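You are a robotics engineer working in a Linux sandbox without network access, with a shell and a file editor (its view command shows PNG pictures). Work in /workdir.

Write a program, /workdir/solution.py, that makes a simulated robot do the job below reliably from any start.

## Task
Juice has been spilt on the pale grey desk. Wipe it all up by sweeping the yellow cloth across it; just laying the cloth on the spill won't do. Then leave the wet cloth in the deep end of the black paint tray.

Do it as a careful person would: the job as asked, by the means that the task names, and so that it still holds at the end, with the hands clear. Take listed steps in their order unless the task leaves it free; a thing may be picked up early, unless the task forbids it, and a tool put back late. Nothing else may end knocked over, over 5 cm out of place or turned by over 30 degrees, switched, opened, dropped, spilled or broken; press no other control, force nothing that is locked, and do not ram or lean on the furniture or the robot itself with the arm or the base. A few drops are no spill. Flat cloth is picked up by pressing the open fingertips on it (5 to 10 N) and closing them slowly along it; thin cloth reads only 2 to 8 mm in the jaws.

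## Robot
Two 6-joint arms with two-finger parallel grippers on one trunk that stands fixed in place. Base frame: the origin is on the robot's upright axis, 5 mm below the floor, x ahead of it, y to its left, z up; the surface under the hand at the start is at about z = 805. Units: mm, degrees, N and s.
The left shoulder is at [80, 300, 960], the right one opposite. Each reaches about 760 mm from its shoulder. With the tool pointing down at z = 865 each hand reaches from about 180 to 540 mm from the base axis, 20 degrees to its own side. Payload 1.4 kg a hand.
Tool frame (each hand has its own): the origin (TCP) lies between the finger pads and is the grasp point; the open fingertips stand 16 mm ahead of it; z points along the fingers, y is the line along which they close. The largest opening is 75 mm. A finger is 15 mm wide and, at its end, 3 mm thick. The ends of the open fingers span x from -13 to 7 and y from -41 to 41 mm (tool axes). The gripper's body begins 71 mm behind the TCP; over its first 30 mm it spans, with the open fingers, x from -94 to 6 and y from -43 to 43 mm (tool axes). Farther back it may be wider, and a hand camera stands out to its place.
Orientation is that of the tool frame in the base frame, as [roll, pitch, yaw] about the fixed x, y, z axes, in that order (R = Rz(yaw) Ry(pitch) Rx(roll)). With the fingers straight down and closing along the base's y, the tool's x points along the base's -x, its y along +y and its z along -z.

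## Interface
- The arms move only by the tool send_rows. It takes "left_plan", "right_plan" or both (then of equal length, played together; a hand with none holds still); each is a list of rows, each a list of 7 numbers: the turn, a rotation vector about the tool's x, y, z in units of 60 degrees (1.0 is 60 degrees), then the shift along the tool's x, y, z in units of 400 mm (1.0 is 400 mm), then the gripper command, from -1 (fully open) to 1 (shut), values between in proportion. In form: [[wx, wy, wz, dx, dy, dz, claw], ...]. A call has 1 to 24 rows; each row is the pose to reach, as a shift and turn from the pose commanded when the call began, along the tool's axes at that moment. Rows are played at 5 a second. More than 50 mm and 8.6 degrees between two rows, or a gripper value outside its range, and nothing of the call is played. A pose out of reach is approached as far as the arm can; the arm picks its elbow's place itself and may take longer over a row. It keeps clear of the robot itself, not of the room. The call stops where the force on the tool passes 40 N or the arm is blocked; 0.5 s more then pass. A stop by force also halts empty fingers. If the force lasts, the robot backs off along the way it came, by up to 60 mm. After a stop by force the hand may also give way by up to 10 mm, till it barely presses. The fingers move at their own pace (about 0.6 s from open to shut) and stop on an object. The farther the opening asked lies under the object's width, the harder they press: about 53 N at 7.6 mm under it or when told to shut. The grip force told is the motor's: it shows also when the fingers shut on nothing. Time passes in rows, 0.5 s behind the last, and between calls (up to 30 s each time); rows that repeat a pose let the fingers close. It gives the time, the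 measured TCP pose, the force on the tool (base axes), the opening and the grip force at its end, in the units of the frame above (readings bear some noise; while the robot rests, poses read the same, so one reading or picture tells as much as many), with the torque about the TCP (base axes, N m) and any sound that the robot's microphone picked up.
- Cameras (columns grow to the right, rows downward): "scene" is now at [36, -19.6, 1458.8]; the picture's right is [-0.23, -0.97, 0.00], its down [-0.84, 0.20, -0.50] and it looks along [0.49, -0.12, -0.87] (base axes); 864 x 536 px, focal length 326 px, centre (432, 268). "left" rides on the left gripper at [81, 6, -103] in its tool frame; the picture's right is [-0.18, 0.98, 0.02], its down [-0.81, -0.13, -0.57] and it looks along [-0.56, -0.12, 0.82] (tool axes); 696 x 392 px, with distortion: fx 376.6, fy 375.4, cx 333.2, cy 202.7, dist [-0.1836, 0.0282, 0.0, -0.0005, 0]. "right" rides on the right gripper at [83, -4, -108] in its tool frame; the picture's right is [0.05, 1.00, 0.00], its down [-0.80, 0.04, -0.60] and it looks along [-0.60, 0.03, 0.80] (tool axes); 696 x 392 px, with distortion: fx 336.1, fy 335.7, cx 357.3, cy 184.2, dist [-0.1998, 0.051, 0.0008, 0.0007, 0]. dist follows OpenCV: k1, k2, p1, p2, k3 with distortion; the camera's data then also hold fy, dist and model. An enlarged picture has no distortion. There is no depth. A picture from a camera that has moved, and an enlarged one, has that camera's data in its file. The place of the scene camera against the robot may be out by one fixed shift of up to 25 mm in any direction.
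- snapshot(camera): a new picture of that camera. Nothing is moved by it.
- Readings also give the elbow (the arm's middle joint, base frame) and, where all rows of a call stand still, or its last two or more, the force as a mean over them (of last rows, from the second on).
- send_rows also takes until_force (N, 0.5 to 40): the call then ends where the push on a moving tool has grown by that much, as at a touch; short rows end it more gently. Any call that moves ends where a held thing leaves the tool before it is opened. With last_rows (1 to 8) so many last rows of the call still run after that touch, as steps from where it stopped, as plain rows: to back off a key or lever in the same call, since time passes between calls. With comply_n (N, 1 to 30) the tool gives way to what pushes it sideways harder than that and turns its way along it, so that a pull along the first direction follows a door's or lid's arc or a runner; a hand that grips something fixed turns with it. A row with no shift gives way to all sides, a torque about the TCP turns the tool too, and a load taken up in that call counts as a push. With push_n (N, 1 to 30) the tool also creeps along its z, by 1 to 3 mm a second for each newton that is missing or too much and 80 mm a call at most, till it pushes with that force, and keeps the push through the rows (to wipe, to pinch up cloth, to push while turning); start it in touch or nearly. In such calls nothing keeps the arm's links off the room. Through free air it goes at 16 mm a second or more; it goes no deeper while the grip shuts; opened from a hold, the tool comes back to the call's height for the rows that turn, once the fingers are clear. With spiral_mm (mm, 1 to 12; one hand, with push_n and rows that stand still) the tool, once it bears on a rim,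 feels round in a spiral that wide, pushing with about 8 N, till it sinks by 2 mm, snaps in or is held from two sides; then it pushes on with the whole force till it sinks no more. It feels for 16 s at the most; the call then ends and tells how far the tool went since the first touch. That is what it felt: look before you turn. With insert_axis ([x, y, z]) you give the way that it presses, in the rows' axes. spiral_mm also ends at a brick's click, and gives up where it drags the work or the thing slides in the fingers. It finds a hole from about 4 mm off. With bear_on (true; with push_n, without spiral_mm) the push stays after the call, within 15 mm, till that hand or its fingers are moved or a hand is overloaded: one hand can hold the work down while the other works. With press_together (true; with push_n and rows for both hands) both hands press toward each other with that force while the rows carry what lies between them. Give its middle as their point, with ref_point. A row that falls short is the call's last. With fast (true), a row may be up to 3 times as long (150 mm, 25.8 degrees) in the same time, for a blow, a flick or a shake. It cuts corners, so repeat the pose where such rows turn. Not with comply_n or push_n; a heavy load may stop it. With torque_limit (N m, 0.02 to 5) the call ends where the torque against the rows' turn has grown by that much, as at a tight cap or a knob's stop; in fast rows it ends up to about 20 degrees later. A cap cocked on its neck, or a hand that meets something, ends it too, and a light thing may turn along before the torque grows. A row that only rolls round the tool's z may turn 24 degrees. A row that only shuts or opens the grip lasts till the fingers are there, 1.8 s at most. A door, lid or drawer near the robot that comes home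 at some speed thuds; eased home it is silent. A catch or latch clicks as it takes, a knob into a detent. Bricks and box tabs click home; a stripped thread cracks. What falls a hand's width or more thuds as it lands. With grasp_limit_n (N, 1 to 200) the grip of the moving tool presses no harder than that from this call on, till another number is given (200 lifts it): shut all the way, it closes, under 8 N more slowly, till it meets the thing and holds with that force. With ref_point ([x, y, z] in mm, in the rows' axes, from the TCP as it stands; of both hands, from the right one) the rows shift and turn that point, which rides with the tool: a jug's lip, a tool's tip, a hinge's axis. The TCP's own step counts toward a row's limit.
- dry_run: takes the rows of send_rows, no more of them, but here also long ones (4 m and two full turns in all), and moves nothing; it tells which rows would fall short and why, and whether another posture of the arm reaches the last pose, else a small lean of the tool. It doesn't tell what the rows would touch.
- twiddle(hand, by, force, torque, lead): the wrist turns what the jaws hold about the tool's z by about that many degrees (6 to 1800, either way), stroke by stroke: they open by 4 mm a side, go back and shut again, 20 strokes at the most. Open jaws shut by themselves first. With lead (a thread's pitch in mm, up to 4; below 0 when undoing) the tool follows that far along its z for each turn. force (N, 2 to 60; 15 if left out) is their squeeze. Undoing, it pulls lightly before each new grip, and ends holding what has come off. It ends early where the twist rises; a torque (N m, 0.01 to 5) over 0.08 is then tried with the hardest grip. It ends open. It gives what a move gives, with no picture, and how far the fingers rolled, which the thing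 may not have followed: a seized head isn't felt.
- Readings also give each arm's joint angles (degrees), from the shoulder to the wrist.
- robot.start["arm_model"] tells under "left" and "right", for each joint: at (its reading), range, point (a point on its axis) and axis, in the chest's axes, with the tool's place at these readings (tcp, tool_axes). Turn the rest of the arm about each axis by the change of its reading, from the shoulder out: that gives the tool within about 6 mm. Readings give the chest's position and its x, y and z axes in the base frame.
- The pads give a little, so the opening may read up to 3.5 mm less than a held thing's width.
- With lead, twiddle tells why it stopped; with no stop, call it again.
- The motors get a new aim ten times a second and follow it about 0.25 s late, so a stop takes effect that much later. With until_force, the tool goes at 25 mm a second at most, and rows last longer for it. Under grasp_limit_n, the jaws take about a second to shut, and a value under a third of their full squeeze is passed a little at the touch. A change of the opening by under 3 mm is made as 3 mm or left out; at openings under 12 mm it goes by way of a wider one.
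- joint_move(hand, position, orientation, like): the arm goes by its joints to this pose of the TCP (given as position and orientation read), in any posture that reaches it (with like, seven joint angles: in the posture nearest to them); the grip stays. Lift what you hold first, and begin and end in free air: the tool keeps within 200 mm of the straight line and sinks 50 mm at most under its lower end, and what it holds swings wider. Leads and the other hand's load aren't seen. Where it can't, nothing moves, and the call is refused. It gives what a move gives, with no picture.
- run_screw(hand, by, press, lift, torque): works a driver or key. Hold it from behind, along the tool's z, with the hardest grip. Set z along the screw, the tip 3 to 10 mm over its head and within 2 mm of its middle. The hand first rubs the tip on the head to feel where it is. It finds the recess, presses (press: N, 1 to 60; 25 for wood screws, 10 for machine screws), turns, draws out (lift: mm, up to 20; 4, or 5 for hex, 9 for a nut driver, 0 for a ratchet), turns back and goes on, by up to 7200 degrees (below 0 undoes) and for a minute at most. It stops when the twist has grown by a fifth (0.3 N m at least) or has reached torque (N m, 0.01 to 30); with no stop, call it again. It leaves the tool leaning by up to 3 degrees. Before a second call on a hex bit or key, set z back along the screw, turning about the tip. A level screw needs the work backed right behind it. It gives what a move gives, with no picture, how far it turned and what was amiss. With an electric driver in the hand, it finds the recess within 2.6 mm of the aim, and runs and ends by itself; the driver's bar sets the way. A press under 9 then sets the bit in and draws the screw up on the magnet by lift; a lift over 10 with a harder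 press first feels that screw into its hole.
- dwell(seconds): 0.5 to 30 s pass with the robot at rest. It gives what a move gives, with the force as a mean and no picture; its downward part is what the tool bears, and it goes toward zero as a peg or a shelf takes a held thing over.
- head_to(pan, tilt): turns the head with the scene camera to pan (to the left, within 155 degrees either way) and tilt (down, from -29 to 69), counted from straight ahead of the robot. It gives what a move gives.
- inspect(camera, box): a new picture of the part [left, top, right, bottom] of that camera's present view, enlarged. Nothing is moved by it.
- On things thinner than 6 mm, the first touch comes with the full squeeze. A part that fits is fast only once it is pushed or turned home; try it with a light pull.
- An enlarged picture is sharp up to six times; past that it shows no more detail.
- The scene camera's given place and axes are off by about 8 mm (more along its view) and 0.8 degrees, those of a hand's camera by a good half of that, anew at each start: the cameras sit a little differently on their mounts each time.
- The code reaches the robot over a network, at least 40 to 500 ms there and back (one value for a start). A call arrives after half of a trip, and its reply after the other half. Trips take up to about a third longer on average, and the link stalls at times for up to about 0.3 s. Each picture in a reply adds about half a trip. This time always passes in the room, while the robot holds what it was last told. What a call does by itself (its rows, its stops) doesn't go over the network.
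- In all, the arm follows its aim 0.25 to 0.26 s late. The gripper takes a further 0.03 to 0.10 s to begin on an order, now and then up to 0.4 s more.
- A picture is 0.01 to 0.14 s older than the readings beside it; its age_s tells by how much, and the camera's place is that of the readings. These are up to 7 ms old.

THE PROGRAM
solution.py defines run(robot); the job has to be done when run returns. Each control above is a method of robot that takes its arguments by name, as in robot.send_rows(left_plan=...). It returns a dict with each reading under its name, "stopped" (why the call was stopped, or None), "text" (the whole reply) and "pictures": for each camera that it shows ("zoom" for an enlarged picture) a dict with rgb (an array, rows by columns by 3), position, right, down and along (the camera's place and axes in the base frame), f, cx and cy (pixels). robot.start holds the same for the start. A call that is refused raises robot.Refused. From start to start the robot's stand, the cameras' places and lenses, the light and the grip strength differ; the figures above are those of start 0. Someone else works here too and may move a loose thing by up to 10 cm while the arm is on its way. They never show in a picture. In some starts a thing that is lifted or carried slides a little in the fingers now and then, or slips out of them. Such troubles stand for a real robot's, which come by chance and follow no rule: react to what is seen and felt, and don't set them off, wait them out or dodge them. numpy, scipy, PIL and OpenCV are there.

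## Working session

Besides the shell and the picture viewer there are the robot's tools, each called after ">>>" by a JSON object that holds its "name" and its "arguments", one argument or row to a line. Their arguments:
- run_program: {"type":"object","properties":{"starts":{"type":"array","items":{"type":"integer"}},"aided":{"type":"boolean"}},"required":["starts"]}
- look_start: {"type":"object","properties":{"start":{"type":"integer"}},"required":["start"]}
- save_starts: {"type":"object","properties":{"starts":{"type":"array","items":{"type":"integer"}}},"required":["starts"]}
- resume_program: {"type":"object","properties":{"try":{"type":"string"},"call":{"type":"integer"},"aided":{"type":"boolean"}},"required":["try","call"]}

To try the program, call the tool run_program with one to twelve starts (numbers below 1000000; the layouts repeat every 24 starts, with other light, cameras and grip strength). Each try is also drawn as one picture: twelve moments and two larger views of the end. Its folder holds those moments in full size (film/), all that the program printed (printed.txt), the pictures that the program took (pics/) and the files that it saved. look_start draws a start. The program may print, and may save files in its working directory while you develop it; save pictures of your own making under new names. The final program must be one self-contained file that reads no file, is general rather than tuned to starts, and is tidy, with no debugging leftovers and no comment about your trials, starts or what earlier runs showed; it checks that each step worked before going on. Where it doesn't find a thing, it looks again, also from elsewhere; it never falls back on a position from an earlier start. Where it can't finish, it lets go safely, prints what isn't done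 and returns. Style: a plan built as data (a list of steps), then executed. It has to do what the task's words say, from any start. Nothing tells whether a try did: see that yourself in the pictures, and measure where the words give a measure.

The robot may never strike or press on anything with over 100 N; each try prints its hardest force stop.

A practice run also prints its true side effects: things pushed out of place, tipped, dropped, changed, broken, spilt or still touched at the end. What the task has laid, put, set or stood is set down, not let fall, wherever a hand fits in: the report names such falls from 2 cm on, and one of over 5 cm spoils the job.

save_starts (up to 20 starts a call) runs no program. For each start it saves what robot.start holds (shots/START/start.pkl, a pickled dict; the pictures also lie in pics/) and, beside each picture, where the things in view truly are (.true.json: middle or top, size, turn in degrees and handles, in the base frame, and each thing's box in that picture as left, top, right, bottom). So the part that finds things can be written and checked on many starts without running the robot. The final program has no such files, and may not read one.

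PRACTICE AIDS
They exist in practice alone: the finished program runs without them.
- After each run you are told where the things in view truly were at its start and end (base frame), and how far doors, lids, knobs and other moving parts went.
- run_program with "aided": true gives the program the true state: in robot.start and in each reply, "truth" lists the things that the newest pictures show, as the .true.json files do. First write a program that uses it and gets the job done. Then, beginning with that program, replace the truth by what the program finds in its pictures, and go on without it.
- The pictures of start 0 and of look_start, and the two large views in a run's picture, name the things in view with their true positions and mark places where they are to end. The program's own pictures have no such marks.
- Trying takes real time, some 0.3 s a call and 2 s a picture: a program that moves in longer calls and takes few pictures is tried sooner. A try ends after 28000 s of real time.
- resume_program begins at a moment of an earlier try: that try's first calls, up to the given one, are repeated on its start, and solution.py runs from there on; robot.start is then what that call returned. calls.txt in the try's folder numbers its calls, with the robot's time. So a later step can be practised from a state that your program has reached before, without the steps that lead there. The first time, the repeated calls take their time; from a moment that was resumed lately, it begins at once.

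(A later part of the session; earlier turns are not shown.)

View /workdir/view/a.png

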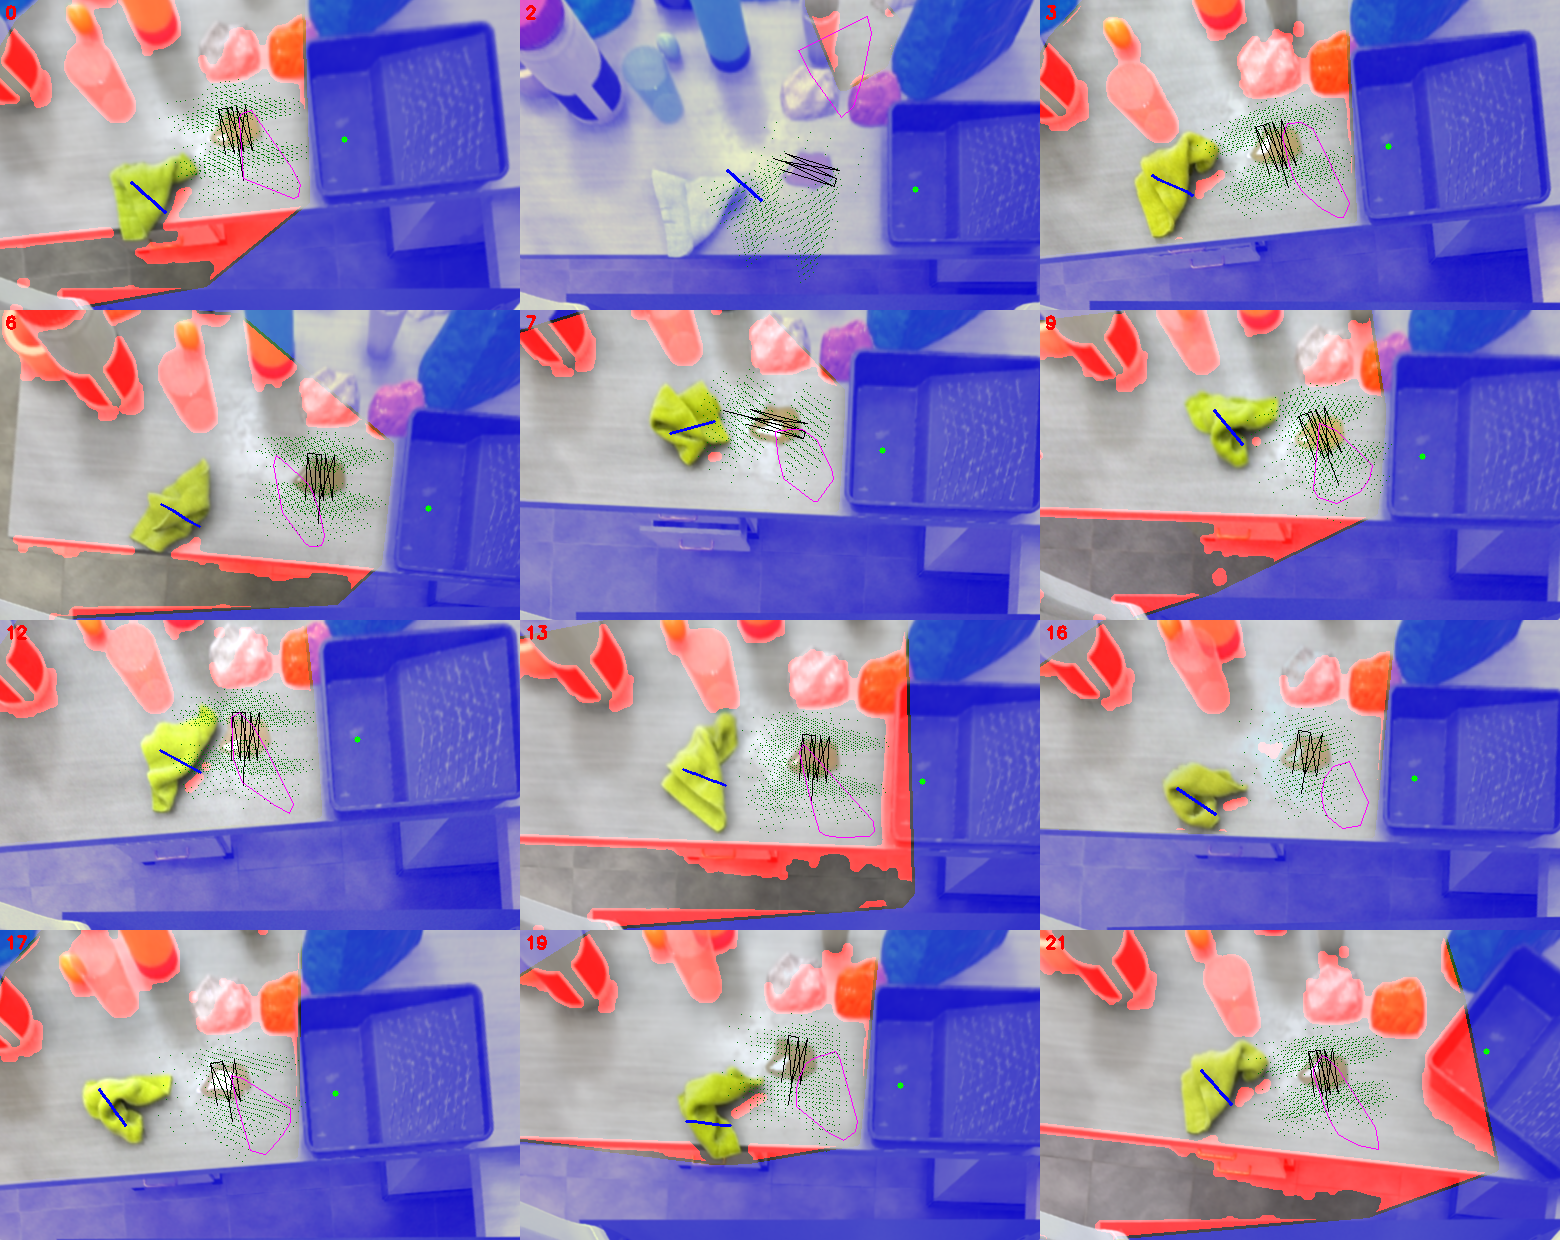

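```bash
cd /workdir && cat main.py
```

```text
"""Wipe the juice off the desk with the yellow cloth, then leave the cloth in the tray's deep end.

Lengths are in mm, angles in degrees, forces in N. Places on the desk are kept as the scene camera
sees them; each arm measures once how far its own readings lie from that. The job itself is the
list PLAN at the end of the file.
"""
from collections import Counter, namedtuple

import cv2
import numpy as np
from scipy import ndimage
from scipy.spatial.transform import Rotation

# The robot. A pose is [x, y, z, heading, pitch]: the hand camera looks along the heading, the jaws
# close across it, and the pitch tips the fingers from straight down toward it.
PIVOT = {"left": np.array([60.0, 300.0]), "right": np.array([60.0, -300.0])}
SHOULDER = np.array([20.0, 960.0])  # out from the pivot, up from the base
UPPER_ARM, FOREARM, WRIST_LINK = 264.0, 252.0, 74.0
WRIST_IN_TOOL = np.array([-44.0, 0.0, -166.0])
TIP_IN_TOOL = np.array([7.0, 0.0, 16.0])
LONGEST_SPAN, SHARPEST_WRIST = 495.0, 96.0
FINGERS_DOWN = np.diag([-1.0, 1.0, -1.0])
JAW_LINE = np.array([(0.0, across) for across in range(-45, 46, 15)])
HAND_OUTLINE = np.array([(-120, 0), (-100, 28), (-100, -28), (55, 35), (55, -35), (0, 45), (0, -45)], float)
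OPEN, AJAR, SHUT = -1.0, -0.6, 1.0
PARKED = {"left": (290.0, 480.0, 1035.0, 38.0, 10.0), "right": (280.0, -530.0, 1040.0, -46.0, 10.0)}
EASY_REACH, TRAY_REACH, DESK_REACH = 450.0, 555.0, 610.0  # from the pivot
PITCH, TRAY_PITCH = 14.0, 8.0

# Looking.
GAZES = [(0, 58), (-30, 58), (30, 58), (0, 46), (0, 68)]  # head pan and tilt
SIDE_GAZE = (-55, 58)  # from here the lamp's glare falls on another part of the desk
WORK_CENTRE, WORK_HALF = np.array([460.0, 0.0]), np.array([310.0, 660.0])

# The work.
NOMINAL_DESK = 805.0
TOUCH_HEIGHT, CARRY_HEIGHT, HOVER_HEIGHT = 20.0, 85.0, 160.0  # of the TCP over the desk
CLOTH_HEIGHT = 20.0
TRAY_HALF, TRAY_HEIGHT, TRAY_TAPER = np.array([172.0, 141.0]), 64.0, 14.0
WELL_START, WELL_MIDDLE = 0.2, 0.62  # shares of the way from the tray's middle to its deep end
PINCH_PUSH, WIPE_PUSH = 7.0, 5.0
LEAST_GRIP = 1.0  # opening below which the jaws are empty
TRIES = 5


class Setback(Exception):
    """A step did not work out; the message says what was seen or felt."""


# ---------------------------------------------------------------- geometry

def unit(vectors):
    return vectors / np.linalg.norm(vectors, axis=-1, keepdims=True)


def direction(heading):
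    return np.array([np.cos(np.radians(heading)), np.sin(np.radians(heading))])


def heading_of(vector):
    return float(np.degrees(np.arctan2(vector[1], vector[0])))


def frame(heading):
    """Rows: the level axes along the heading and to its left."""
    return np.array([direction(heading), direction(heading + 90)])


def grid_of(first, second):
    return np.stack(np.meshgrid(first, second, indexing="ij"), -1)


def attitude(side, pose):
    """The tool's axes at a pose, leant outward just enough for the arm to reach it, and that lean."""
    position, heading, pitch = pose[:3], pose[3], pose[4]
    upright = Rotation.from_euler("ZY", [heading, -pitch], degrees=True).as_matrix() @ FINGERS_DOWN
    outward = unit(position[:2] - PIVOT[side])
    leans = np.arange(0.0, 55.0, 0.5)
    axes = Rotation.from_rotvec(np.outer(leans, [outward[1], -outward[0], 0]), degrees=True).as_matrix() @ upright
    wrist = position + axes @ WRIST_IN_TOOL
    out = wrist[:, :2] - PIVOT[side]
    link = unit(np.stack([np.sum(axes[:, :2, 2] * unit(out), -1), axes[:, 2, 2]], -1))
    joint = np.stack([np.linalg.norm(out, axis=-1), wrist[:, 2]], -1) - WRIST_LINK * link - SHOULDER
    span = np.linalg.norm(joint, axis=-1)
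    corner = np.arccos(np.clip((span ** 2 + FOREARM ** 2 - UPPER_ARM ** 2) / (2 * span * FOREARM), -1, 1))
    bend = np.pi - np.arctan2(link[:, 0], -link[:, 1]) - np.arctan2(joint[:, 0], joint[:, 1]) - corner
    fits = (span <= LONGEST_SPAN) & (np.degrees(bend) <= SHARPEST_WRIST)
    first = np.argmax(fits) if fits.any() else -1
    return axes[first], leans[first]


# ---------------------------------------------------------------- seeing

def project(picture, points):
    """Pixels of base-frame points; far outside the picture for those the lens cannot see."""
    rays = np.asarray(points, float) - picture["position"]
    depth = rays @ picture["along"]
    ahead = np.maximum(depth, 1.0)
    x, y = rays @ picture["right"] / ahead, rays @ picture["down"] / ahead
    r2 = x * x + y * y
    k1, k2 = picture.get("dist", (0.0, 0.0))[:2]
    bend = 1 + k1 * r2 + k2 * r2 * r2
    pixels = np.stack([picture["cx"] + picture["f"] * x * bend,
                       picture["cy"] + picture.get("fy", picture["f"]) * y * bend], -1)
    return np.where((depth > 1.0)[..., None], pixels, -1e4)


def blobs(mask, least):
    """The connected parts of a mask with at least so many cells, largest first."""
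    labels = ndimage.label(mask)[0]
    sizes = np.bincount(labels.ravel())[1:]
    return [labels == k + 1 for k in np.argsort(-sizes) if sizes[k] >= least]


def hull_of(mask):
    filled = np.zeros(mask.shape, np.uint8)
    cv2.fillConvexPoly(filled, cv2.convexHull(cv2.findNonZero(mask.astype(np.uint8))), 1)
    return filled > 0


class TopView:
    """A picture laid on the level plane z, with its colours scaled so that the bare desk is white."""

    def __init__(self, picture, centre, half, z, cell=2.0):
        self.eye, self.z, self.cell = np.asarray(picture["position"], float), z, cell
        self.corner = np.asarray(centre[:2], float) + half
        shape = np.round(2 * np.broadcast_to(half, 2) / cell).astype(int)
        self.xy = self.corner - cell * np.moveaxis(np.indices(shape), 0, -1)
        pixels = project(picture, np.dstack([self.xy, np.full(shape, z)])).astype(np.float32)
        smooth = cv2.GaussianBlur(np.asarray(picture["rgb"], np.float32), (0, 0), 0.8)
        self.seen = np.all((pixels >= 0) & (pixels <= np.array(smooth.shape[1::-1]) - 1), -1)
        if not self.seen.any():
            raise Setback("the place to look at is outside the picture")
        rgb = cv2.remap(smooth, pixels, None, cv2.INTER_LINEAR, borderMode=cv2.BORDER_REPLICATE) + 2
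        shown = rgb[self.seen]
        low, high = np.percentile(shown[:, 2], (70, 92))
        self.rgb = rgb / np.median(shown[(shown[:, 2] >= low) & (shown[:, 2] <= high)], axis=0)
        self.light = self.rgb.max(-1)
        self.red, self.blue = self.rgb[..., 0] / self.rgb[..., 1], self.rgb[..., 2] / self.rgb[..., 1]

    def sample(self, layer, points):
        cells = np.moveaxis((self.corner - np.asarray(points, float)) / self.cell, -1, 0)
        return ndimage.map_coordinates(np.asarray(layer, np.float32), cells, order=1, mode="nearest")

    def depth(self, mask):
        """How far each cell lies inside the mask; negative outside it."""
        inside, outside = (cv2.distanceTransform(m.astype(np.uint8), cv2.DIST_L2, 5) for m in (mask, ~mask))
        return self.cell * np.clip(inside - outside, -1e3, 1e3)

    def patches(self, mask, least_area):
        return blobs(mask & self.seen, least_area / self.cell ** 2)

    def yellow(self):
        return (self.blue < 0.5) & (self.red > 0.75) & (self.red < 1.2) & (self.light > 0.15) & self.seen

    def amber(self, strength):
        """Cells with the pale orange of a film of juice, away from things that are vivid themselves."""
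        vivid = self.yellow() | ((self.red > 1.5) & (self.blue < 0.5))
        solid = ndimage.binary_opening(vivid, iterations=round(4 / self.cell))
        return ((self.red - self.blue > strength) & (self.red > 1.03) & (self.light > 0.55)
                & (self.depth(solid) < -6) & self.seen)


class Patch:
    """Something flat as seen from above."""

    def __init__(self, view, mask):
        self.view, self.points, self.depths = view, view.xy[mask], view.depth(mask)
        self.centre = self.points.mean(0)

    def depth(self, points):
        return self.view.sample(self.depths, points)

    def thinned(self, spacing):
        return np.unique(np.round(self.points / spacing), axis=0) * spacing


class Tray(namedtuple("Tray", "centre half heading")):
    """The rim's rectangle; the heading points to the deep end."""

    def local(self, points):
        return (points - self.centre) @ frame(self.heading).T

    def depth(self, points):
        """How far points lie inside the rim's outer edge."""
        return np.min(self.half - np.abs(self.local(points)), -1)

    @property
    def well(self):
        return self.centre + WELL_MIDDLE * self.half[0] * direction(self.heading)


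class Room:
    """Where the desk is and where things stand on it. Cloth and juice count as bare desk."""

    def __init__(self, view, spill):
        smooth = cv2.GaussianBlur(view.rgb, (0, 0), 1.0)
        edges = np.hypot(*np.gradient(np.log(smooth.mean(-1)))) > 0.035
        tinted = np.maximum(np.abs(smooth[..., 0] / smooth[..., 1] - 1), np.abs(smooth[..., 2] / smooth[..., 1] - 1) / 2) > 0.08
        marks = edges | tinted | (view.light < 0.45) | ~view.seen
        marks &= spill.depth(view.xy) < -14
        for cloth in view.patches(view.yellow(), 3000)[:1]:
            marks &= view.depth(cloth) < -16
        lumps = ndimage.binary_fill_holes(view.depth(marks) > -9)
        solid = view.depth(view.depth(lumps) > 16) > -9
        floors = view.patches(view.depth(~solid) > 12, 10000)
        if not floors:
            raise Setback("no bare desk is seen")
        bare = view.depth(max(floors, key=lambda floor: spill.depth(view.xy[floor]).max())) > -12
        desk = hull_of(bare)
        self.view, self.margins, self.gaps = view, view.depth(desk), -view.depth(solid & (view.depth(desk) > 6))

    def margin(self, points):
        """How far points lie inside the desk's outline."""
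        return self.view.sample(self.margins, points)

    def gap(self, points):
        """How far points lie from the nearest thing."""
        return self.view.sample(self.gaps, points)


def find_cloth(view):
    parts = view.patches(ndimage.binary_closing(view.yellow(), iterations=2), 4000)
    return Patch(view, ndimage.binary_fill_holes(parts[0])) if parts else None


def find_spill(view):
    """The evenly amber patch that has the most bare desk around it, glare included."""
    amber = view.amber(0.18)
    bare = (view.light > 0.65) & (np.abs(view.red - 1) < 0.08) & (np.abs(view.blue - 1) < 0.14)
    best, best_score = None, 0.35
    for group in view.patches(view.depth(amber) > -5, 1200):
        wet = group & amber
        if not 600 < wet.sum() * view.cell ** 2 < 25000 or view.depth(wet).max() < 7:
            continue
        outline = hull_of(wet)
        ring = np.abs(view.depth(outline) + 20) < 10
        uneven = np.ptp(np.percentile(view.light[wet], (20, 80)))
        score = bare[ring].mean() - 2 * uneven
        if score > best_score:
            best, best_score = Patch(view, outline), score
    return best


def find_tray(view):
    """The black rectangle of the tray's size that is ribbed at one end and smooth at the other."""
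    grey = np.clip((0.45 - np.ptp(view.rgb, axis=-1) / view.light) / 0.2, 0, 1)
    black = cv2.GaussianBlur(np.float32(np.clip(-np.log(view.light) / 1.3, 0, 1) * grey), (0, 0), 0.7)

    def fit(heading, around, extent, cell):
        steps = np.arange(-extent, extent, cell)
        places = around + grid_of(steps, steps) @ frame(heading)
        cells = np.float32((view.corner - places)[..., ::-1] / view.cell)
        turned = cv2.remap(black, cells, None, cv2.INTER_LINEAR, borderMode=cv2.BORDER_REPLICATE)
        score = 4 * cv2.blur(np.minimum(turned, 0.5), tuple(int(1.8 * h / cell) | 1 for h in TRAY_HALF[::-1]))
        sizes = []
        for axis in (0, 1):
            length, gap = int(1.6 * TRAY_HALF[1 - axis] / cell) | 1, round(4 / cell)
            lines = cv2.blur(turned, (length, 1) if axis == 0 else (1, length))
            drop = np.roll(lines, gap, axis) - np.roll(lines, -gap, axis)
            halves = np.arange(int(0.91 * TRAY_HALF[axis] / cell), int(1.12 * TRAY_HALF[axis] / cell) + 1)
            sides = np.array([np.roll(drop, -k, axis) - np.roll(drop, k, axis) for k in halves])
            score += sides.max(0)
            sizes.append((halves * cell, sides))
        score[np.any(np.abs(places - WORK_CENTRE) > WORK_HALF - 110, -1)] = 0
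        score[np.linalg.norm(places - around, axis=-1) > extent - 200] = 0
        i, j = np.unravel_index(score.argmax(), score.shape)
        return float(score[i, j]), heading, places[i, j], np.array([h[s[:, i, j].argmax()] for h, s in sizes])

    _, heading, centre, _ = max(fit(heading, WORK_CENTRE, 780, 5.0) for heading in range(0, 180, 4))
    score, heading, centre, half = max(fit(heading + turn, centre, 230, 2.0) for turn in range(-3, 4))
    # On the sides that face the camera the outline is the tray's foot, not its rim.
    offset = frame(heading) @ (centre - view.eye[:2])
    outline = np.array([half + offset, half - offset])
    rim = np.minimum(outline, outline * (1 + TRAY_HEIGHT / (view.eye[2] - view.z)) + TRAY_TAPER)
    centre, half = view.eye[:2] + (rim[0] - rim[1]) / 2 @ frame(heading), rim.mean(0)
    ribs = np.abs(cv2.GaussianBlur(view.light, (0, 0), 0.7) - cv2.GaussianBlur(view.light, (0, 0), 2.0))
    ribs[view.depth(view.yellow()) > -8] = 0
    end = grid_of(np.linspace(0.42, 0.72, 30), np.linspace(-0.5, 0.5, 50)) * half @ frame(heading)
    ahead, behind = (np.minimum(view.sample(ribs, centre + way * end), 0.02).mean() for way in (1, -1))
    if score < 2.8 or max(ahead, behind) < 1.4 * min(ahead, behind):
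        return None
    return Tray(centre, half, heading + (180 if ahead > behind else 0))


def find_tip(opened, shut, outward):
    """The point of the dark wedge that appears when the fingers shut."""
    wedges = shut.patches(ndimage.binary_opening((shut.light < 0.55) & (opened.light > 0.7), iterations=2), 200)
    if not wedges:
        return None
    points = shut.xy[wedges[0]]
    return points[np.argmax(points @ outward)]


# ---------------------------------------------------------------- moving

class Arm:
    """One arm; it keeps track of the pose last commanded, from which rows are counted."""

    def __init__(self, robot, side):
        self.robot, self.side, self.reading = robot, side, robot.start
        self.axes = self.measured_axes()
        self.aim = np.array([*self.read("position"), heading_of(-self.axes[:, 0]), 0.0])
        self.claw = OPEN
        self.offset = np.zeros(2)  # from the scene camera's places to this arm's readings
        self.load = None  # outline of the held cloth, along and across the heading

    def read(self, name):
        return np.array(self.reading[f"{self.side}_{name}"], float)

    def measured_axes(self):
        return Rotation.from_euler("xyz", self.read("orientation"), degrees=True).as_matrix()

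    @property
    def place(self):
        return self.aim[:2] - self.offset

    def reach(self, places):
        return np.linalg.norm(places + self.offset - PIVOT[self.side], axis=-1)
< truncated lines 321-483 >
...oints[:, 1] = np.sign(points[:, 1]) * np.maximum(np.abs(points[:, 1]) - 22, 0.6 * np.abs(points[:, 1]))
    return points


def choose_grip(job, arm):
    """A pose over the thick middle of the cloth, with the jaws closing across its length."""
    cloth, choices = job.cloth, []
    places = cloth.thinned(8.0)
    central = 0.6 * np.linalg.norm(places - cloth.centre, axis=-1) - np.minimum(cloth.depth(places), 40)
    for turn in range(-80, 81, 10):
        heading = arm.bearing(cloth.centre) + turn
        jaws = places[:, None] + JAW_LINE @ frame(heading)
        costs = central + 1.5 * np.std(cloth.points @ direction(heading + 90)) + 0.002 * turn ** 2
        costs += 4 * np.maximum(16 - np.abs(job.tray.depth(jaws) - 5), 0).max(-1)
        costs += 0.6 * arm.lean(arm.pose(cloth.centre, job.desk + TOUCH_HEIGHT, heading, 28.0))
        if job.tray.depth(cloth.centre) < 0:
            costs += 0.3 * job.crowding(places[:, None] + HAND_OUTLINE @ frame(heading))
            costs += 2 * np.maximum(12 - job.room.margin(jaws), 0).max(-1)
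        choices.append((costs.min(), heading, places[costs.argmin()]))
    _, heading, place = min(choices)
    poses = [arm.pose(place, job.desk + TOUCH_HEIGHT, heading, pitch) for pitch in np.arange(PITCH, 33.0, 2.0)]
    return next((pose for pose in poses if arm.lean(pose) == 0), poses[-1])


def strokes(wet, load, heading, way):
    """A zigzag across the wet points, square to the heading, that begins with the cloth on dry desk."""
    axes = frame(heading) * [[1], [way]]
    local = wet @ axes.T
    middle, half = (local.max(0) + local.min(0)) / 2, np.ptp(local, axis=0) / 2
    width, length = max(half[0] - 22, 6), max(half[1] + 10, 30)
    lanes = np.linspace(-width, width, int(np.ceil(width / 12)) + 1)
    path = [(0, -half[1] - (way * load[:, 1]).max() - 15), (0, length)]
    for lane in lanes:
        path += [(lane, length), (lane, -length), (lane, length)] if lane == lanes[0] else [(lane, -length), (lane, length)]
    return (middle + np.array([*path, (0, -length)])) @ axes


def choose_sweep(job, arm):
    """The heading and zigzag that keep the cloth and the hand farthest from everything else."""
    outline, choices = np.vstack([arm.load, HAND_OUTLINE]), []
    for turn in range(-90, 91, 10):
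        heading = arm.bearing(job.wet.mean(0)) + turn
        for way in (1, -1):
            path = strokes(job.wet, arm.load, heading, way)
            crowding = job.crowding(path[:, None] + outline @ frame(heading))
            farthest = path[arm.reach(path).argmax()]
            cost = crowding.max() + crowding.mean() + 2 * max(45 - job.room.margin(path).min(), 0)
            cost += 0.5 * arm.lean(arm.pose(farthest, job.desk + TOUCH_HEIGHT, heading))
            cost += 0.05 * abs(heading - arm.aim[3]) + 8 * sum(abs(heading - used) < 15 for used in job.sweep_headings)
            choices.append((cost, heading, way, path))
    _, heading, _, path = min(choices)
    return heading, path


def choose_bed(tray, arm):
    """The place and heading of the hand that put the held cloth lengthwise into the deep end."""
    choices = []
    for turn in range(-85, 86, 5):
        heading = arm.bearing(tray.well) + turn
        local = arm.load @ frame(heading) @ frame(tray.heading).T
        across, along = np.ptp(local, axis=0)
        middle = np.clip((local.max(0) + local.min(0) + 2 * local.mean(0)) / 4, (-8, -45), (14, 45))
        cost = across + 2 * max(along - 2 * tray.half[1] + 60, 0) + 0.1 * abs(turn)
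        choices.append((cost, heading, tray.well - middle @ frame(tray.heading)))
    _, heading, place = min(choices)
    return place, heading


# ---------------------------------------------------------------- handling the cloth

def survey(job):
    """With the empty hands out of the way, see where the cloth, the tray and the other things are now."""
    job.park_empty_hands()
    job.look()
    job.room = Room(job.view(0.0), job.spill)
    job.tray = job.search("tray", find_tray, TRAY_HEIGHT)
    job.cloth = job.search("cloth", find_cloth, CLOTH_HEIGHT)


def cloth_has_stayed(job):
    """Whether the yellow that shows around the hovering hand is where the cloth was seen."""
    job.look()
    view = job.view(CLOTH_HEIGHT)
    parts = [view.xy[part] for part in view.patches(view.yellow(), 2500)]
    near = [points for points in parts if job.cloth.depth(points).max() > -30]
    if not near:
        return False
    points = np.vstack(near)
    return len(points) > 0.4 * len(job.cloth.points) and np.mean(job.cloth.depth(points) > -6) > 0.94


def pinch(job, arm):
    """Press the open fingertips on the cloth, close them slowly and lift."""
    if arm.reach(job.cloth.centre) > DESK_REACH + 40:
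        raise Setback("the cloth lies out of reach")
    grip = choose_grip(job, arm)
    place, heading = grip[:2] - arm.offset, grip[3]
    in_tray = job.tray.depth(place) > -20
    arm.claw = OPEN
    arm.move(grip + [0, 0, HOVER_HEIGHT - TOUCH_HEIGHT, 0, 0])
    if not cloth_has_stayed(job):
        raise Setback("the cloth is no longer where it was seen")
    arm.move(arm.at_height(job.desk + CARRY_HEIGHT), step=30.0)
    if not in_tray:
        arm.move(grip, step=16.0)
    arm.press(PINCH_PUSH)
    arm.play([arm.aim] * 10, np.minimum(np.linspace(OPEN, SHUT + 0.5, 11)[1:], SHUT), PINCH_PUSH)
    felt = arm.read("position")[2] - TOUCH_HEIGHT
    if arm.read("width") < LEAST_GRIP:
        raise Setback("the jaws shut on nothing")
    if not in_tray and not job.desk_felt:
        job.desk, job.desk_felt = felt, True
    arm.load = squeezed(job.cloth, place, heading)
    arm.rise(job.desk + (HOVER_HEIGHT if in_tray else CARRY_HEIGHT))


def carry(job, arm, place, heading, pitch=PITCH):
    """Take the cloth to over a place: low over bare desk, higher where something is in the way."""
    way = np.linspace(arm.place, place, 20)
    blocked = job.tray.depth(way).max() > -45 or job.room.gap(way).min() < 30
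    z = job.desk + (HOVER_HEIGHT if blocked else CARRY_HEIGHT)
    arm.rise(z)
    arm.move(arm.pose(place, z, heading, pitch), step=32.0)


def lay_down(job, arm, floor=0.0):
    """Lower the cloth until it rests, let go of it and draw the hand up."""
    arm.move(arm.at_height(job.desk + floor + TOUCH_HEIGHT + 2), step=20.0)
    arm.load = None
    arm.set_claw(AJAR, rows=4)
    arm.rise(job.desk + HOVER_HEIGHT)


def pass_over(job, giver, taker):
    """Lay the cloth on bare desk where the other hand reaches it."""
    def stretch(places):
        return sum(0.3 * np.maximum(arm.reach(places) - EASY_REACH, 0) for arm in (giver, taker))

    between = job.free_spot(np.zeros((1, 2)), stretch)[1]
    choices = []
    for heading in np.linspace(giver.bearing(between), taker.bearing(between), 7)[1:-1]:
        cost, place = job.free_spot(np.vstack([giver.load, 1.4 * JAW_LINE]) @ frame(heading), stretch)
        choices.append((cost + 0.3 * abs(heading - taker.bearing(place)), heading, place))
    _, heading, place = min(choices)
    carry(job, giver, place, heading)
    lay_down(job, giver)


def take_cloth_for(job, goal, farthest):
    """Get the cloth into a hand that reaches the goal, by way of the desk if it has to change hands."""
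    able = [arm for arm in job.arms if arm.reach(goal) <= farthest] or [job.nearest_arm(goal)]
    for _ in range(2):
        if job.holder is not None and job.holder not in able:
            pass_over(job, job.holder, able[0])
        if job.holder is None:
            survey(job)
            near = [arm for arm in able if arm.reach(job.cloth.centre) <= DESK_REACH] or job.arms
            pinch(job, min(near, key=lambda arm: arm.reach(job.cloth.centre)))
    if job.holder not in able:
        raise Setback("the cloth did not get into a hand that reaches")


def sight_fingertips(job, arm):
    """Show the fingertips to the scene camera against bare desk, and note how far off it sees them."""
    for ahead in (430.0, 470.0, 390.0):
        wish = np.array([ahead, job.spill.centre[1] / 2])
        backdrop = job.free_spot(grid_of([-40, 0, 40], [-40, 0, 40]).reshape(-1, 2),
                                 lambda places: 0.3 * np.linalg.norm(places - wish, axis=-1))[1]
        eye, z = job.room.view.eye, job.desk + HOVER_HEIGHT - 20
        place = eye[:2] + (backdrop - eye[:2]) * (eye[2] - z + TIP_IN_TOOL[2]) / (eye[2] - job.desk)
        arm.claw = OPEN
        arm.move(arm.pose(place, z, 0.6 * arm.bearing(place), 0.0))
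        opened = job.photo(place, 85.0, z - TIP_IN_TOOL[2])
        arm.set_claw(SHUT)
        shut = job.photo(place, 85.0, z - TIP_IN_TOOL[2])
        axes = arm.measured_axes()
        tip = arm.read("position") + axes @ TIP_IN_TOOL
        views = [TopView(picture, tip, 70.0, tip[2], cell=1.0) for picture in (opened, shut)]
        seen = find_tip(*views, unit(eye[:2] - tip[:2]) + 0.7 * unit(axes[:2, 0]))
        if seen is not None and np.linalg.norm(tip[:2] - seen) < 60:
            arm.offset = tip[:2] - seen
            return
    raise Setback(f"the {arm.side} fingertips are not seen")


def juice_left(job, gaze):
    """The places at and around the spill that still have the colour of juice."""
    half = np.ptp(job.spill.points, axis=0) / 2 + 55
    view = job.close_up(job.spill.centre, half, job.spill.view.z, gaze)
    stains = view.patches(view.amber(0.15) & (job.spill.depth(view.xy) > -25), 12)
    return view.xy[np.any(stains, axis=0)] if stains else None


# ---------------------------------------------------------------- the steps and their checks

def locate_spill(job):
    job.look()
    job.spill = job.search("spill", find_spill, 0.0)
    job.wet = job.spill.points
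    job.room = Room(job.view(0.0), job.spill)
    job.tray = job.search("tray", find_tray, TRAY_HEIGHT)


def sight_hands(job):
    for arm in job.arms:
        job.park_empty_hands()
        sight_fingertips(job, arm)


def take_cloth_for_spill(job):
    take_cloth_for(job, job.spill.centre, DESK_REACH)


def sweep(job):
    arm = job.holder
    job.look()
    job.tray = find_tray(job.view(TRAY_HEIGHT)) or job.tray
    heading, path = choose_sweep(job, arm)
    job.sweep_headings.append(heading)
    carry(job, arm, path[0], heading)
    poses = [arm.pose(place, job.desk + TOUCH_HEIGHT - 10, heading) for place in path]
    arm.move(poses[0], step=20.0)
    arm.move(poses[0], *poses, step=18.0, push=WIPE_PUSH)
    aside = job.spill.centre + 200 * unit(PIVOT[arm.side] * [0, 1]) - [50, 0]
    heading = (heading + arm.bearing(aside)) / 2
    place = job.free_spot(arm.load @ frame(heading), lambda places: 0.4 * np.linalg.norm(places - aside, axis=-1))[1]
    carry(job, arm, place, heading)


def take_cloth_for_tray(job):
    if job.holder is not None:
        job.look()
        job.tray = find_tray(job.view(TRAY_HEIGHT)) or job.tray
    take_cloth_for(job, job.tray.well, TRAY_REACH)


def lay_in_tray(job):
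    arm = job.holder
    for _ in range(3):
        carry(job, arm, *choose_bed(job.tray, arm), TRAY_PITCH)
        job.look()
        tray = find_tray(job.view(TRAY_HEIGHT))
        if tray is None or np.all(np.abs(job.tray.local(tray.well) - job.tray.local(job.tray.well)) < (10, 25)):
            break
        job.tray = tray
        if arm is not job.nearest_arm(tray.well) and arm.reach(tray.well) > TRAY_REACH:
            raise Setback("the tray is no longer where it was seen")
    lay_down(job, arm, floor=5.0)


def check_hands_clear(job):
    for arm in job.arms:
        if np.linalg.norm(arm.read("position") - PARKED[arm.side][:3]) > 40:
            raise Setback(f"the {arm.side} hand is not clear of the desk")


def check_spill_in_reach(job):
    if job.nearest_arm(job.spill.centre).reach(job.spill.centre) > DESK_REACH:
        raise Setback("the spill lies out of reach")


def check_hands_agree(job):
    if np.linalg.norm(job.arms[0].offset - job.arms[1].offset) > 40:
        raise Setback("the two hands disagree on where the scene camera is")


def check_cloth_held(job):
    if job.holder is None or job.holder.read("width") < LEAST_GRIP:
        raise Setback("no hand holds the cloth")


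def check_desk_dry(job):
    for gaze in (GAZES[0], SIDE_GAZE):
        wet = juice_left(job, gaze)
        if wet is not None:
            job.wet = wet
            raise Setback(f"about {len(wet)} square mm of juice are still seen")


def check_cloth_in_well(job):
    survey(job)
    tray, view = job.tray, job.view(TRAY_HEIGHT)
    over_rim = np.mean(tray.depth((find_cloth(view) or job.cloth).points) < 2)
    local = tray.local(job.cloth.points)
    on_ramp = np.mean(local[:, 0] < WELL_START * tray.half[0])
    if over_rim > 0.03 or on_ramp > 0.15:
        raise Setback(f"{over_rim:.0%} of the cloth is seen outside the rim and {on_ramp:.0%} short of the deep end")


Step = namedtuple("Step", "name act check retry_from")

PLAN = [
    Step("clear the view", Job.park_empty_hands, check_hands_clear, "clear the view"),
    Step("find the spill", locate_spill, check_spill_in_reach, "find the spill"),
    Step("match the camera to the hands", sight_hands, check_hands_agree, "match the camera to the hands"),
    Step("pick up the cloth", take_cloth_for_spill, check_cloth_held, "pick up the cloth"),
    Step("wipe up the juice", sweep, check_desk_dry, "pick up the cloth"),
    Step("get the cloth ready for the tray", take_cloth_for_tray, check_cloth_held, "get the cloth ready for the tray"),
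    Step("lay the cloth in the deep end", lay_in_tray, check_cloth_in_well, "get the cloth ready for the tray"),
    Step("stand clear of a dry desk", Job.park_empty_hands, check_desk_dry, "pick up the cloth"),
]


def let_go_safely(job):
    """Set a held cloth down and park the hands, as far as they will go."""
    for arm in job.arms:
        try:
            if arm.load is not None:
                heading = arm.aim[3]
                place = job.free_spot(arm.load @ frame(heading),
                                      lambda places: 0.3 * np.linalg.norm(places - arm.place, axis=-1))[1]
                carry(job, arm, place, heading)
                lay_down(job, arm)
            arm.park(job.desk + HOVER_HEIGHT)
        except (Setback, job.robot.Refused) as trouble:
            print(f"The {arm.side} hand could not be cleared: {trouble}.")


def run(robot):
    job, names, setbacks, index = Job(robot), [step.name for step in PLAN], Counter(), 0
    while index < len(PLAN):
        step = PLAN[index]
        try:
            step.act(job)
            step.check(job)
            index += 1
        except (Setback, robot.Refused) as trouble:
            print(f"Setback in '{step.name}': {trouble}.")
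            setbacks[step.name] += 1
            if setbacks[step.name] >= TRIES:
                let_go_safely(job)
                print("Not done: " + "; ".join(names[index:]) + ".")
                return
            index = names.index(step.retry_from)
    print("Done: no juice is seen on the desk, and the cloth lies in the tray's deep end.")
```

```bash
cd /workdir && cat t1.py dev.py mont.py; ls runs runs/006_start0 runs/006_start0/pics; cat solution.py | head -80
```

```text
from dev import *
import time,main
from main import *
class Rb: pass
ims=[]
for s in D:
    rb=Rb();rb.start=start(s);job=Job(rb)
    job.overview=loadpic(sorted(glob.glob(f'runs/006_start{s}/pics/*scene.png'))[-1])
    t=[time.process_time()]
    v=job.view(0);job.spill=find_spill(v);job.wet=job.spill.points;t.append(time.process_time())
    job.room=Room(v,job.spill);t.append(time.process_time());job.tray=find_tray(job.view(64));t.append(time.process_time());job.cloth=find_cloth(job.view(20))
    R,L=job.arms;g=choose_grip(job,L);L.load=squeezed(job.cloth,g[:2],g[3]);L.aim=g;t.append(time.process_time())
    h,path=choose_sweep(job,L);t.append(time.process_time())
    got=[];main.carry=lambda j,a,p,h:got.append((p,h));main.lay_down=lambda *a:0
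    pass_over(job,L,R);t.append(time.process_time())
    print(s,job.spill.centre.round(),len(job.wet)*4,'grip',g.round(),'sweep',round(h),round(float(job.crowding(path[:,None]+L.load@frame(h)).max())),'well',job.tray.well.round(),L.reach(job.tray.well).round(),'relay',got[0][0].round(),round(got[0][1]),R.reach(got[0][0]).round(),np.diff(t).round(2))
    im=show(v);im[job.room.gaps<0,2]=255;im[job.room.margins<0,0]=200
    for q in path:
        for p in q+np.vstack([L.load,HAND_OUTLINE])@frame(h): cv2.circle(im,px(v,p),0,(0,120,0),-1)
    cv2.polylines(im,[np.array([px(v,p) for p in path])],False,(0,0,0),1)
    cv2.polylines(im,[np.array([px(v,p) for p in g[:2]+JAW_LINE@frame(g[3])])],False,(255,0,0),2)
    cv2.polylines(im,[cv2.convexHull(np.array([px(v,p) for p in got[0][0]+L.load@frame(got[0][1])]))],True,(255,0,255),1)
    cv2.circle(im,px(v,job.tray.well),3,(0,255,0),-1)
    ims.append(im[:,30:550])
mont(ims,'view/a.png',3,1,D)
import json,pickle,numpy as np,cv2,glob,os
from scipy.spatial.transform import Rotation as Rot
from mont import mont
S=[s for s in range(24) if s!=4]
def start(s): return pickle.load(open(f'/workdir/shots/{s}/start.pkl','rb'))
def truth(s,c='scene'): return {t['name']:t for t in json.load(open(f'/workdir/shots/{s}/pics/000_{c}.true.json'))['things']}
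def loadpic(f):
    d=json.load(open(f[:-4]+'.json'))
    for k in('position','right','down','along','dist'):
        if k in d: d[k]=np.array(d[k],float)
    d['rgb']=cv2.imread(f)[:,:,::-1].copy(); return d
def proj(p,P):
    d=np.asarray(P,float)-p['position']; z=d@p['along']; x=d@p['right']/z; y=d@p['down']/z
    if 'dist' in p:
        k=p['dist'];r=x*x+y*y;g=1+k[0]*r+k[1]*r*r; x=x*g;y=y*g
    return np.stack([p['cx']+p['f']*x,p['cy']+p.get('fy',p['f'])*y],-1)
import re
D=[0,2,3,6,7,9,12,13,16,17,19,21]
def data(s):
    r=f'/workdir/runs/006_start{s}';F=sorted(glob.glob(r+'/pics/*zoom.png'))
    d=dict(zip(('desk','tray','open','shut'),map(loadpic,F)))
    for l in open(r+'/printed.txt'):
        k=l.split()[0] if l.split() else ''
        if k in('hover','shut','touch'): d['p_'+k]=np.array([float(x) for x in re.findall(r'-?\d+\.?\d*(?:e[-+]\d+)?',l)])
    return d
def show(v,g=190): return np.ascontiguousarray(np.clip(v.rgb[...,::-1]*g,0,255).astype(np.uint8))
def px(v,p): return tuple((((v.corner-np.asarray(p)[:2])/v.cell)[::-1]).round().astype(int).tolist())
import cv2,numpy as np,sys
def mont(files,out,cols=2,scale=1.0,labels=None):
    ims=[]
    for i,f in enumerate(files):
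        im=cv2.imread(f) if isinstance(f,str) else f
        im=cv2.resize(im,None,fx=scale,fy=scale,interpolation=cv2.INTER_AREA if scale<1 else cv2.INTER_CUBIC)
        lab=labels[i] if labels else (f if isinstance(f,str) else str(i))
        cv2.putText(im,str(lab),(5,18),0,0.55,(0,0,255),2)
        ims.append(im)
    h=max(i.shape[0] for i in ims);w=max(i.shape[1] for i in ims)
    rows=(len(ims)+cols-1)//cols
    M=np.zeros((rows*h,cols*w,3),np.uint8)
    for k,im in enumerate(ims):
        M[k//cols*h:k//cols*h+im.shape[0],k%cols*w:k%cols*w+im.shape[1]]=im
    cv2.imwrite(out,M)
runs:
003_start0
004_start0
005_start1
005_start21
006_start0
006_start12
006_start13
006_start16
006_start17
006_start19
006_start2
006_start21
006_start3
006_start6
006_start7
006_start9

runs/006_start0:
calls.txt
film
film.png
pics
printed.txt
solution.py

runs/006_start0/pics:
000_left.json
000_left.png
000_right.json
000_right.png
000_scene.json
000_scene.png
005_scene.json
005_scene.png
006_zoom.json
006_zoom.png
007_zoom.json
007_zoom.png
009_zoom.json
009_zoom.png
012_zoom.json
012_zoom.png
import cv2
import numpy as np
from scipy import ndimage
from scipy.spatial.transform import Rotation


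def project(picture, points):
    rays = np.asarray(points, float) - picture["position"]
    depth = rays @ picture["along"]
    ahead = np.maximum(depth, 1.0)
    x, y = rays @ picture["right"] / ahead, rays @ picture["down"] / ahead
    r2 = x * x + y * y
    k1, k2 = picture.get("dist", (0.0, 0.0))[:2]
    bend = 1 + k1 * r2 + k2 * r2 * r2
    pixels = np.stack([picture["cx"] + picture["f"] * x * bend,
                       picture["cy"] + picture.get("fy", picture["f"]) * y * bend], -1)
    return np.where(((depth > 1.0) & (r2 < 3.0))[..., None], pixels, -1e4)


class TopView:
    def __init__(self, picture, centre, half, z, cell=2.0):
        self.cell = cell
        self.corner = np.asarray(centre[:2], float) + half
        shape = np.round(2 * np.broadcast_to(half, 2) / cell).astype(int)
        self.xy = self.corner - cell * np.moveaxis(np.indices(shape), 0, -1)
        pixels = project(picture, np.dstack([self.xy, np.full(shape, z)])).astype(np.float32)
        rows, columns = picture["rgb"].shape[:2]
        self.seen = np.all((pixels >= 0) & (pixels <= (columns - 1, rows - 1)), -1)
        smooth = cv2.GaussianBlur(np.asarray(picture["rgb"], np.float32), (0, 0), 0.8)
        rgb = cv2.remap(smooth, pixels, None, cv2.INTER_LINEAR, borderMode=cv2.BORDER_REPLICATE) + 2
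        shown = rgb[self.seen]
        low, high = np.percentile(shown[:, 2], (70, 92))
        rgb /= np.median(shown[(shown[:, 2] >= low) & (shown[:, 2] <= high)], axis=0)
        self.rgb = rgb
        self.light = rgb.max(-1)
        self.red, self.blue = rgb[..., 0] / rgb[..., 1], rgb[..., 2] / rgb[..., 1]

PIVOT = {"left": np.array([60.0, 300.0]), "right": np.array([60.0, -300.0])}
SHOULDER = np.array([20.0, 960.0])
UPPER_ARM, FOREARM, WRIST_LINK = 264.0, 252.0, 74.0
WRIST_IN_TOOL = np.array([-44.0, 0.0, -166.0])
LONGEST_SPAN, SHARPEST_WRIST = 490.0, 96.0
FINGERS_DOWN = np.diag([-1.0, 1.0, -1.0])
OPEN, SHUT = -1.0, 1.0


def unit(vectors):
    return vectors / np.linalg.norm(vectors, axis=-1, keepdims=True)


def direction(heading):
    return np.array([np.cos(np.radians(heading)), np.sin(np.radians(heading))])


def heading_of(vector):
    return float(np.degrees(np.arctan2(vector[1], vector[0])))


def attitude(side, pose):
    position, heading, pitch = pose[:3], pose[3], pose[4]
    upright = Rotation.from_euler("ZY", [heading, -pitch], degrees=True).as_matrix() @ FINGERS_DOWN
    outward = unit(position[:2] - PIVOT[side])
    leans = np.arange(0.0, 60.0, 0.5)
    axes = Rotation.from_rotvec(np.outer(leans, [outward[1], -outward[0], 0]), degrees=True).as_matrix() @ upright
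    wrist = position + axes @ WRIST_IN_TOOL
    out = wrist[:, :2] - PIVOT[side]
    link = unit(np.stack([np.sum(axes[:, :2, 2] * unit(out), -1), axes[:, 2, 2]], -1))
    joint = np.stack([np.linalg.norm(out, axis=-1), wrist[:, 2]], -1) - WRIST_LINK * link - SHOULDER
    span = np.linalg.norm(joint, axis=-1)
    at_wrist = np.arccos(np.clip((span ** 2 + FOREARM ** 2 - UPPER_ARM ** 2) / (2 * span * FOREARM), -1, 1))
    bend = np.pi - np.arctan2(link[:, 0], -link[:, 1]) - np.arctan2(joint[:, 0], joint[:, 1]) - at_wrist
    fits = (span <= LONGEST_SPAN) & (np.degrees(bend) <= SHARPEST_WRIST)
    first = np.argmax(fits) if fits.any() else -1
    return axes[first], leans[first]


class Arm:
    def __init__(self, robot, side):
        self.robot, self.side, self.reading = robot, side, robot.start
        self.axes = Rotation.from_euler("xyz", self.read("orientation"), degrees=True).as_matrix()
```

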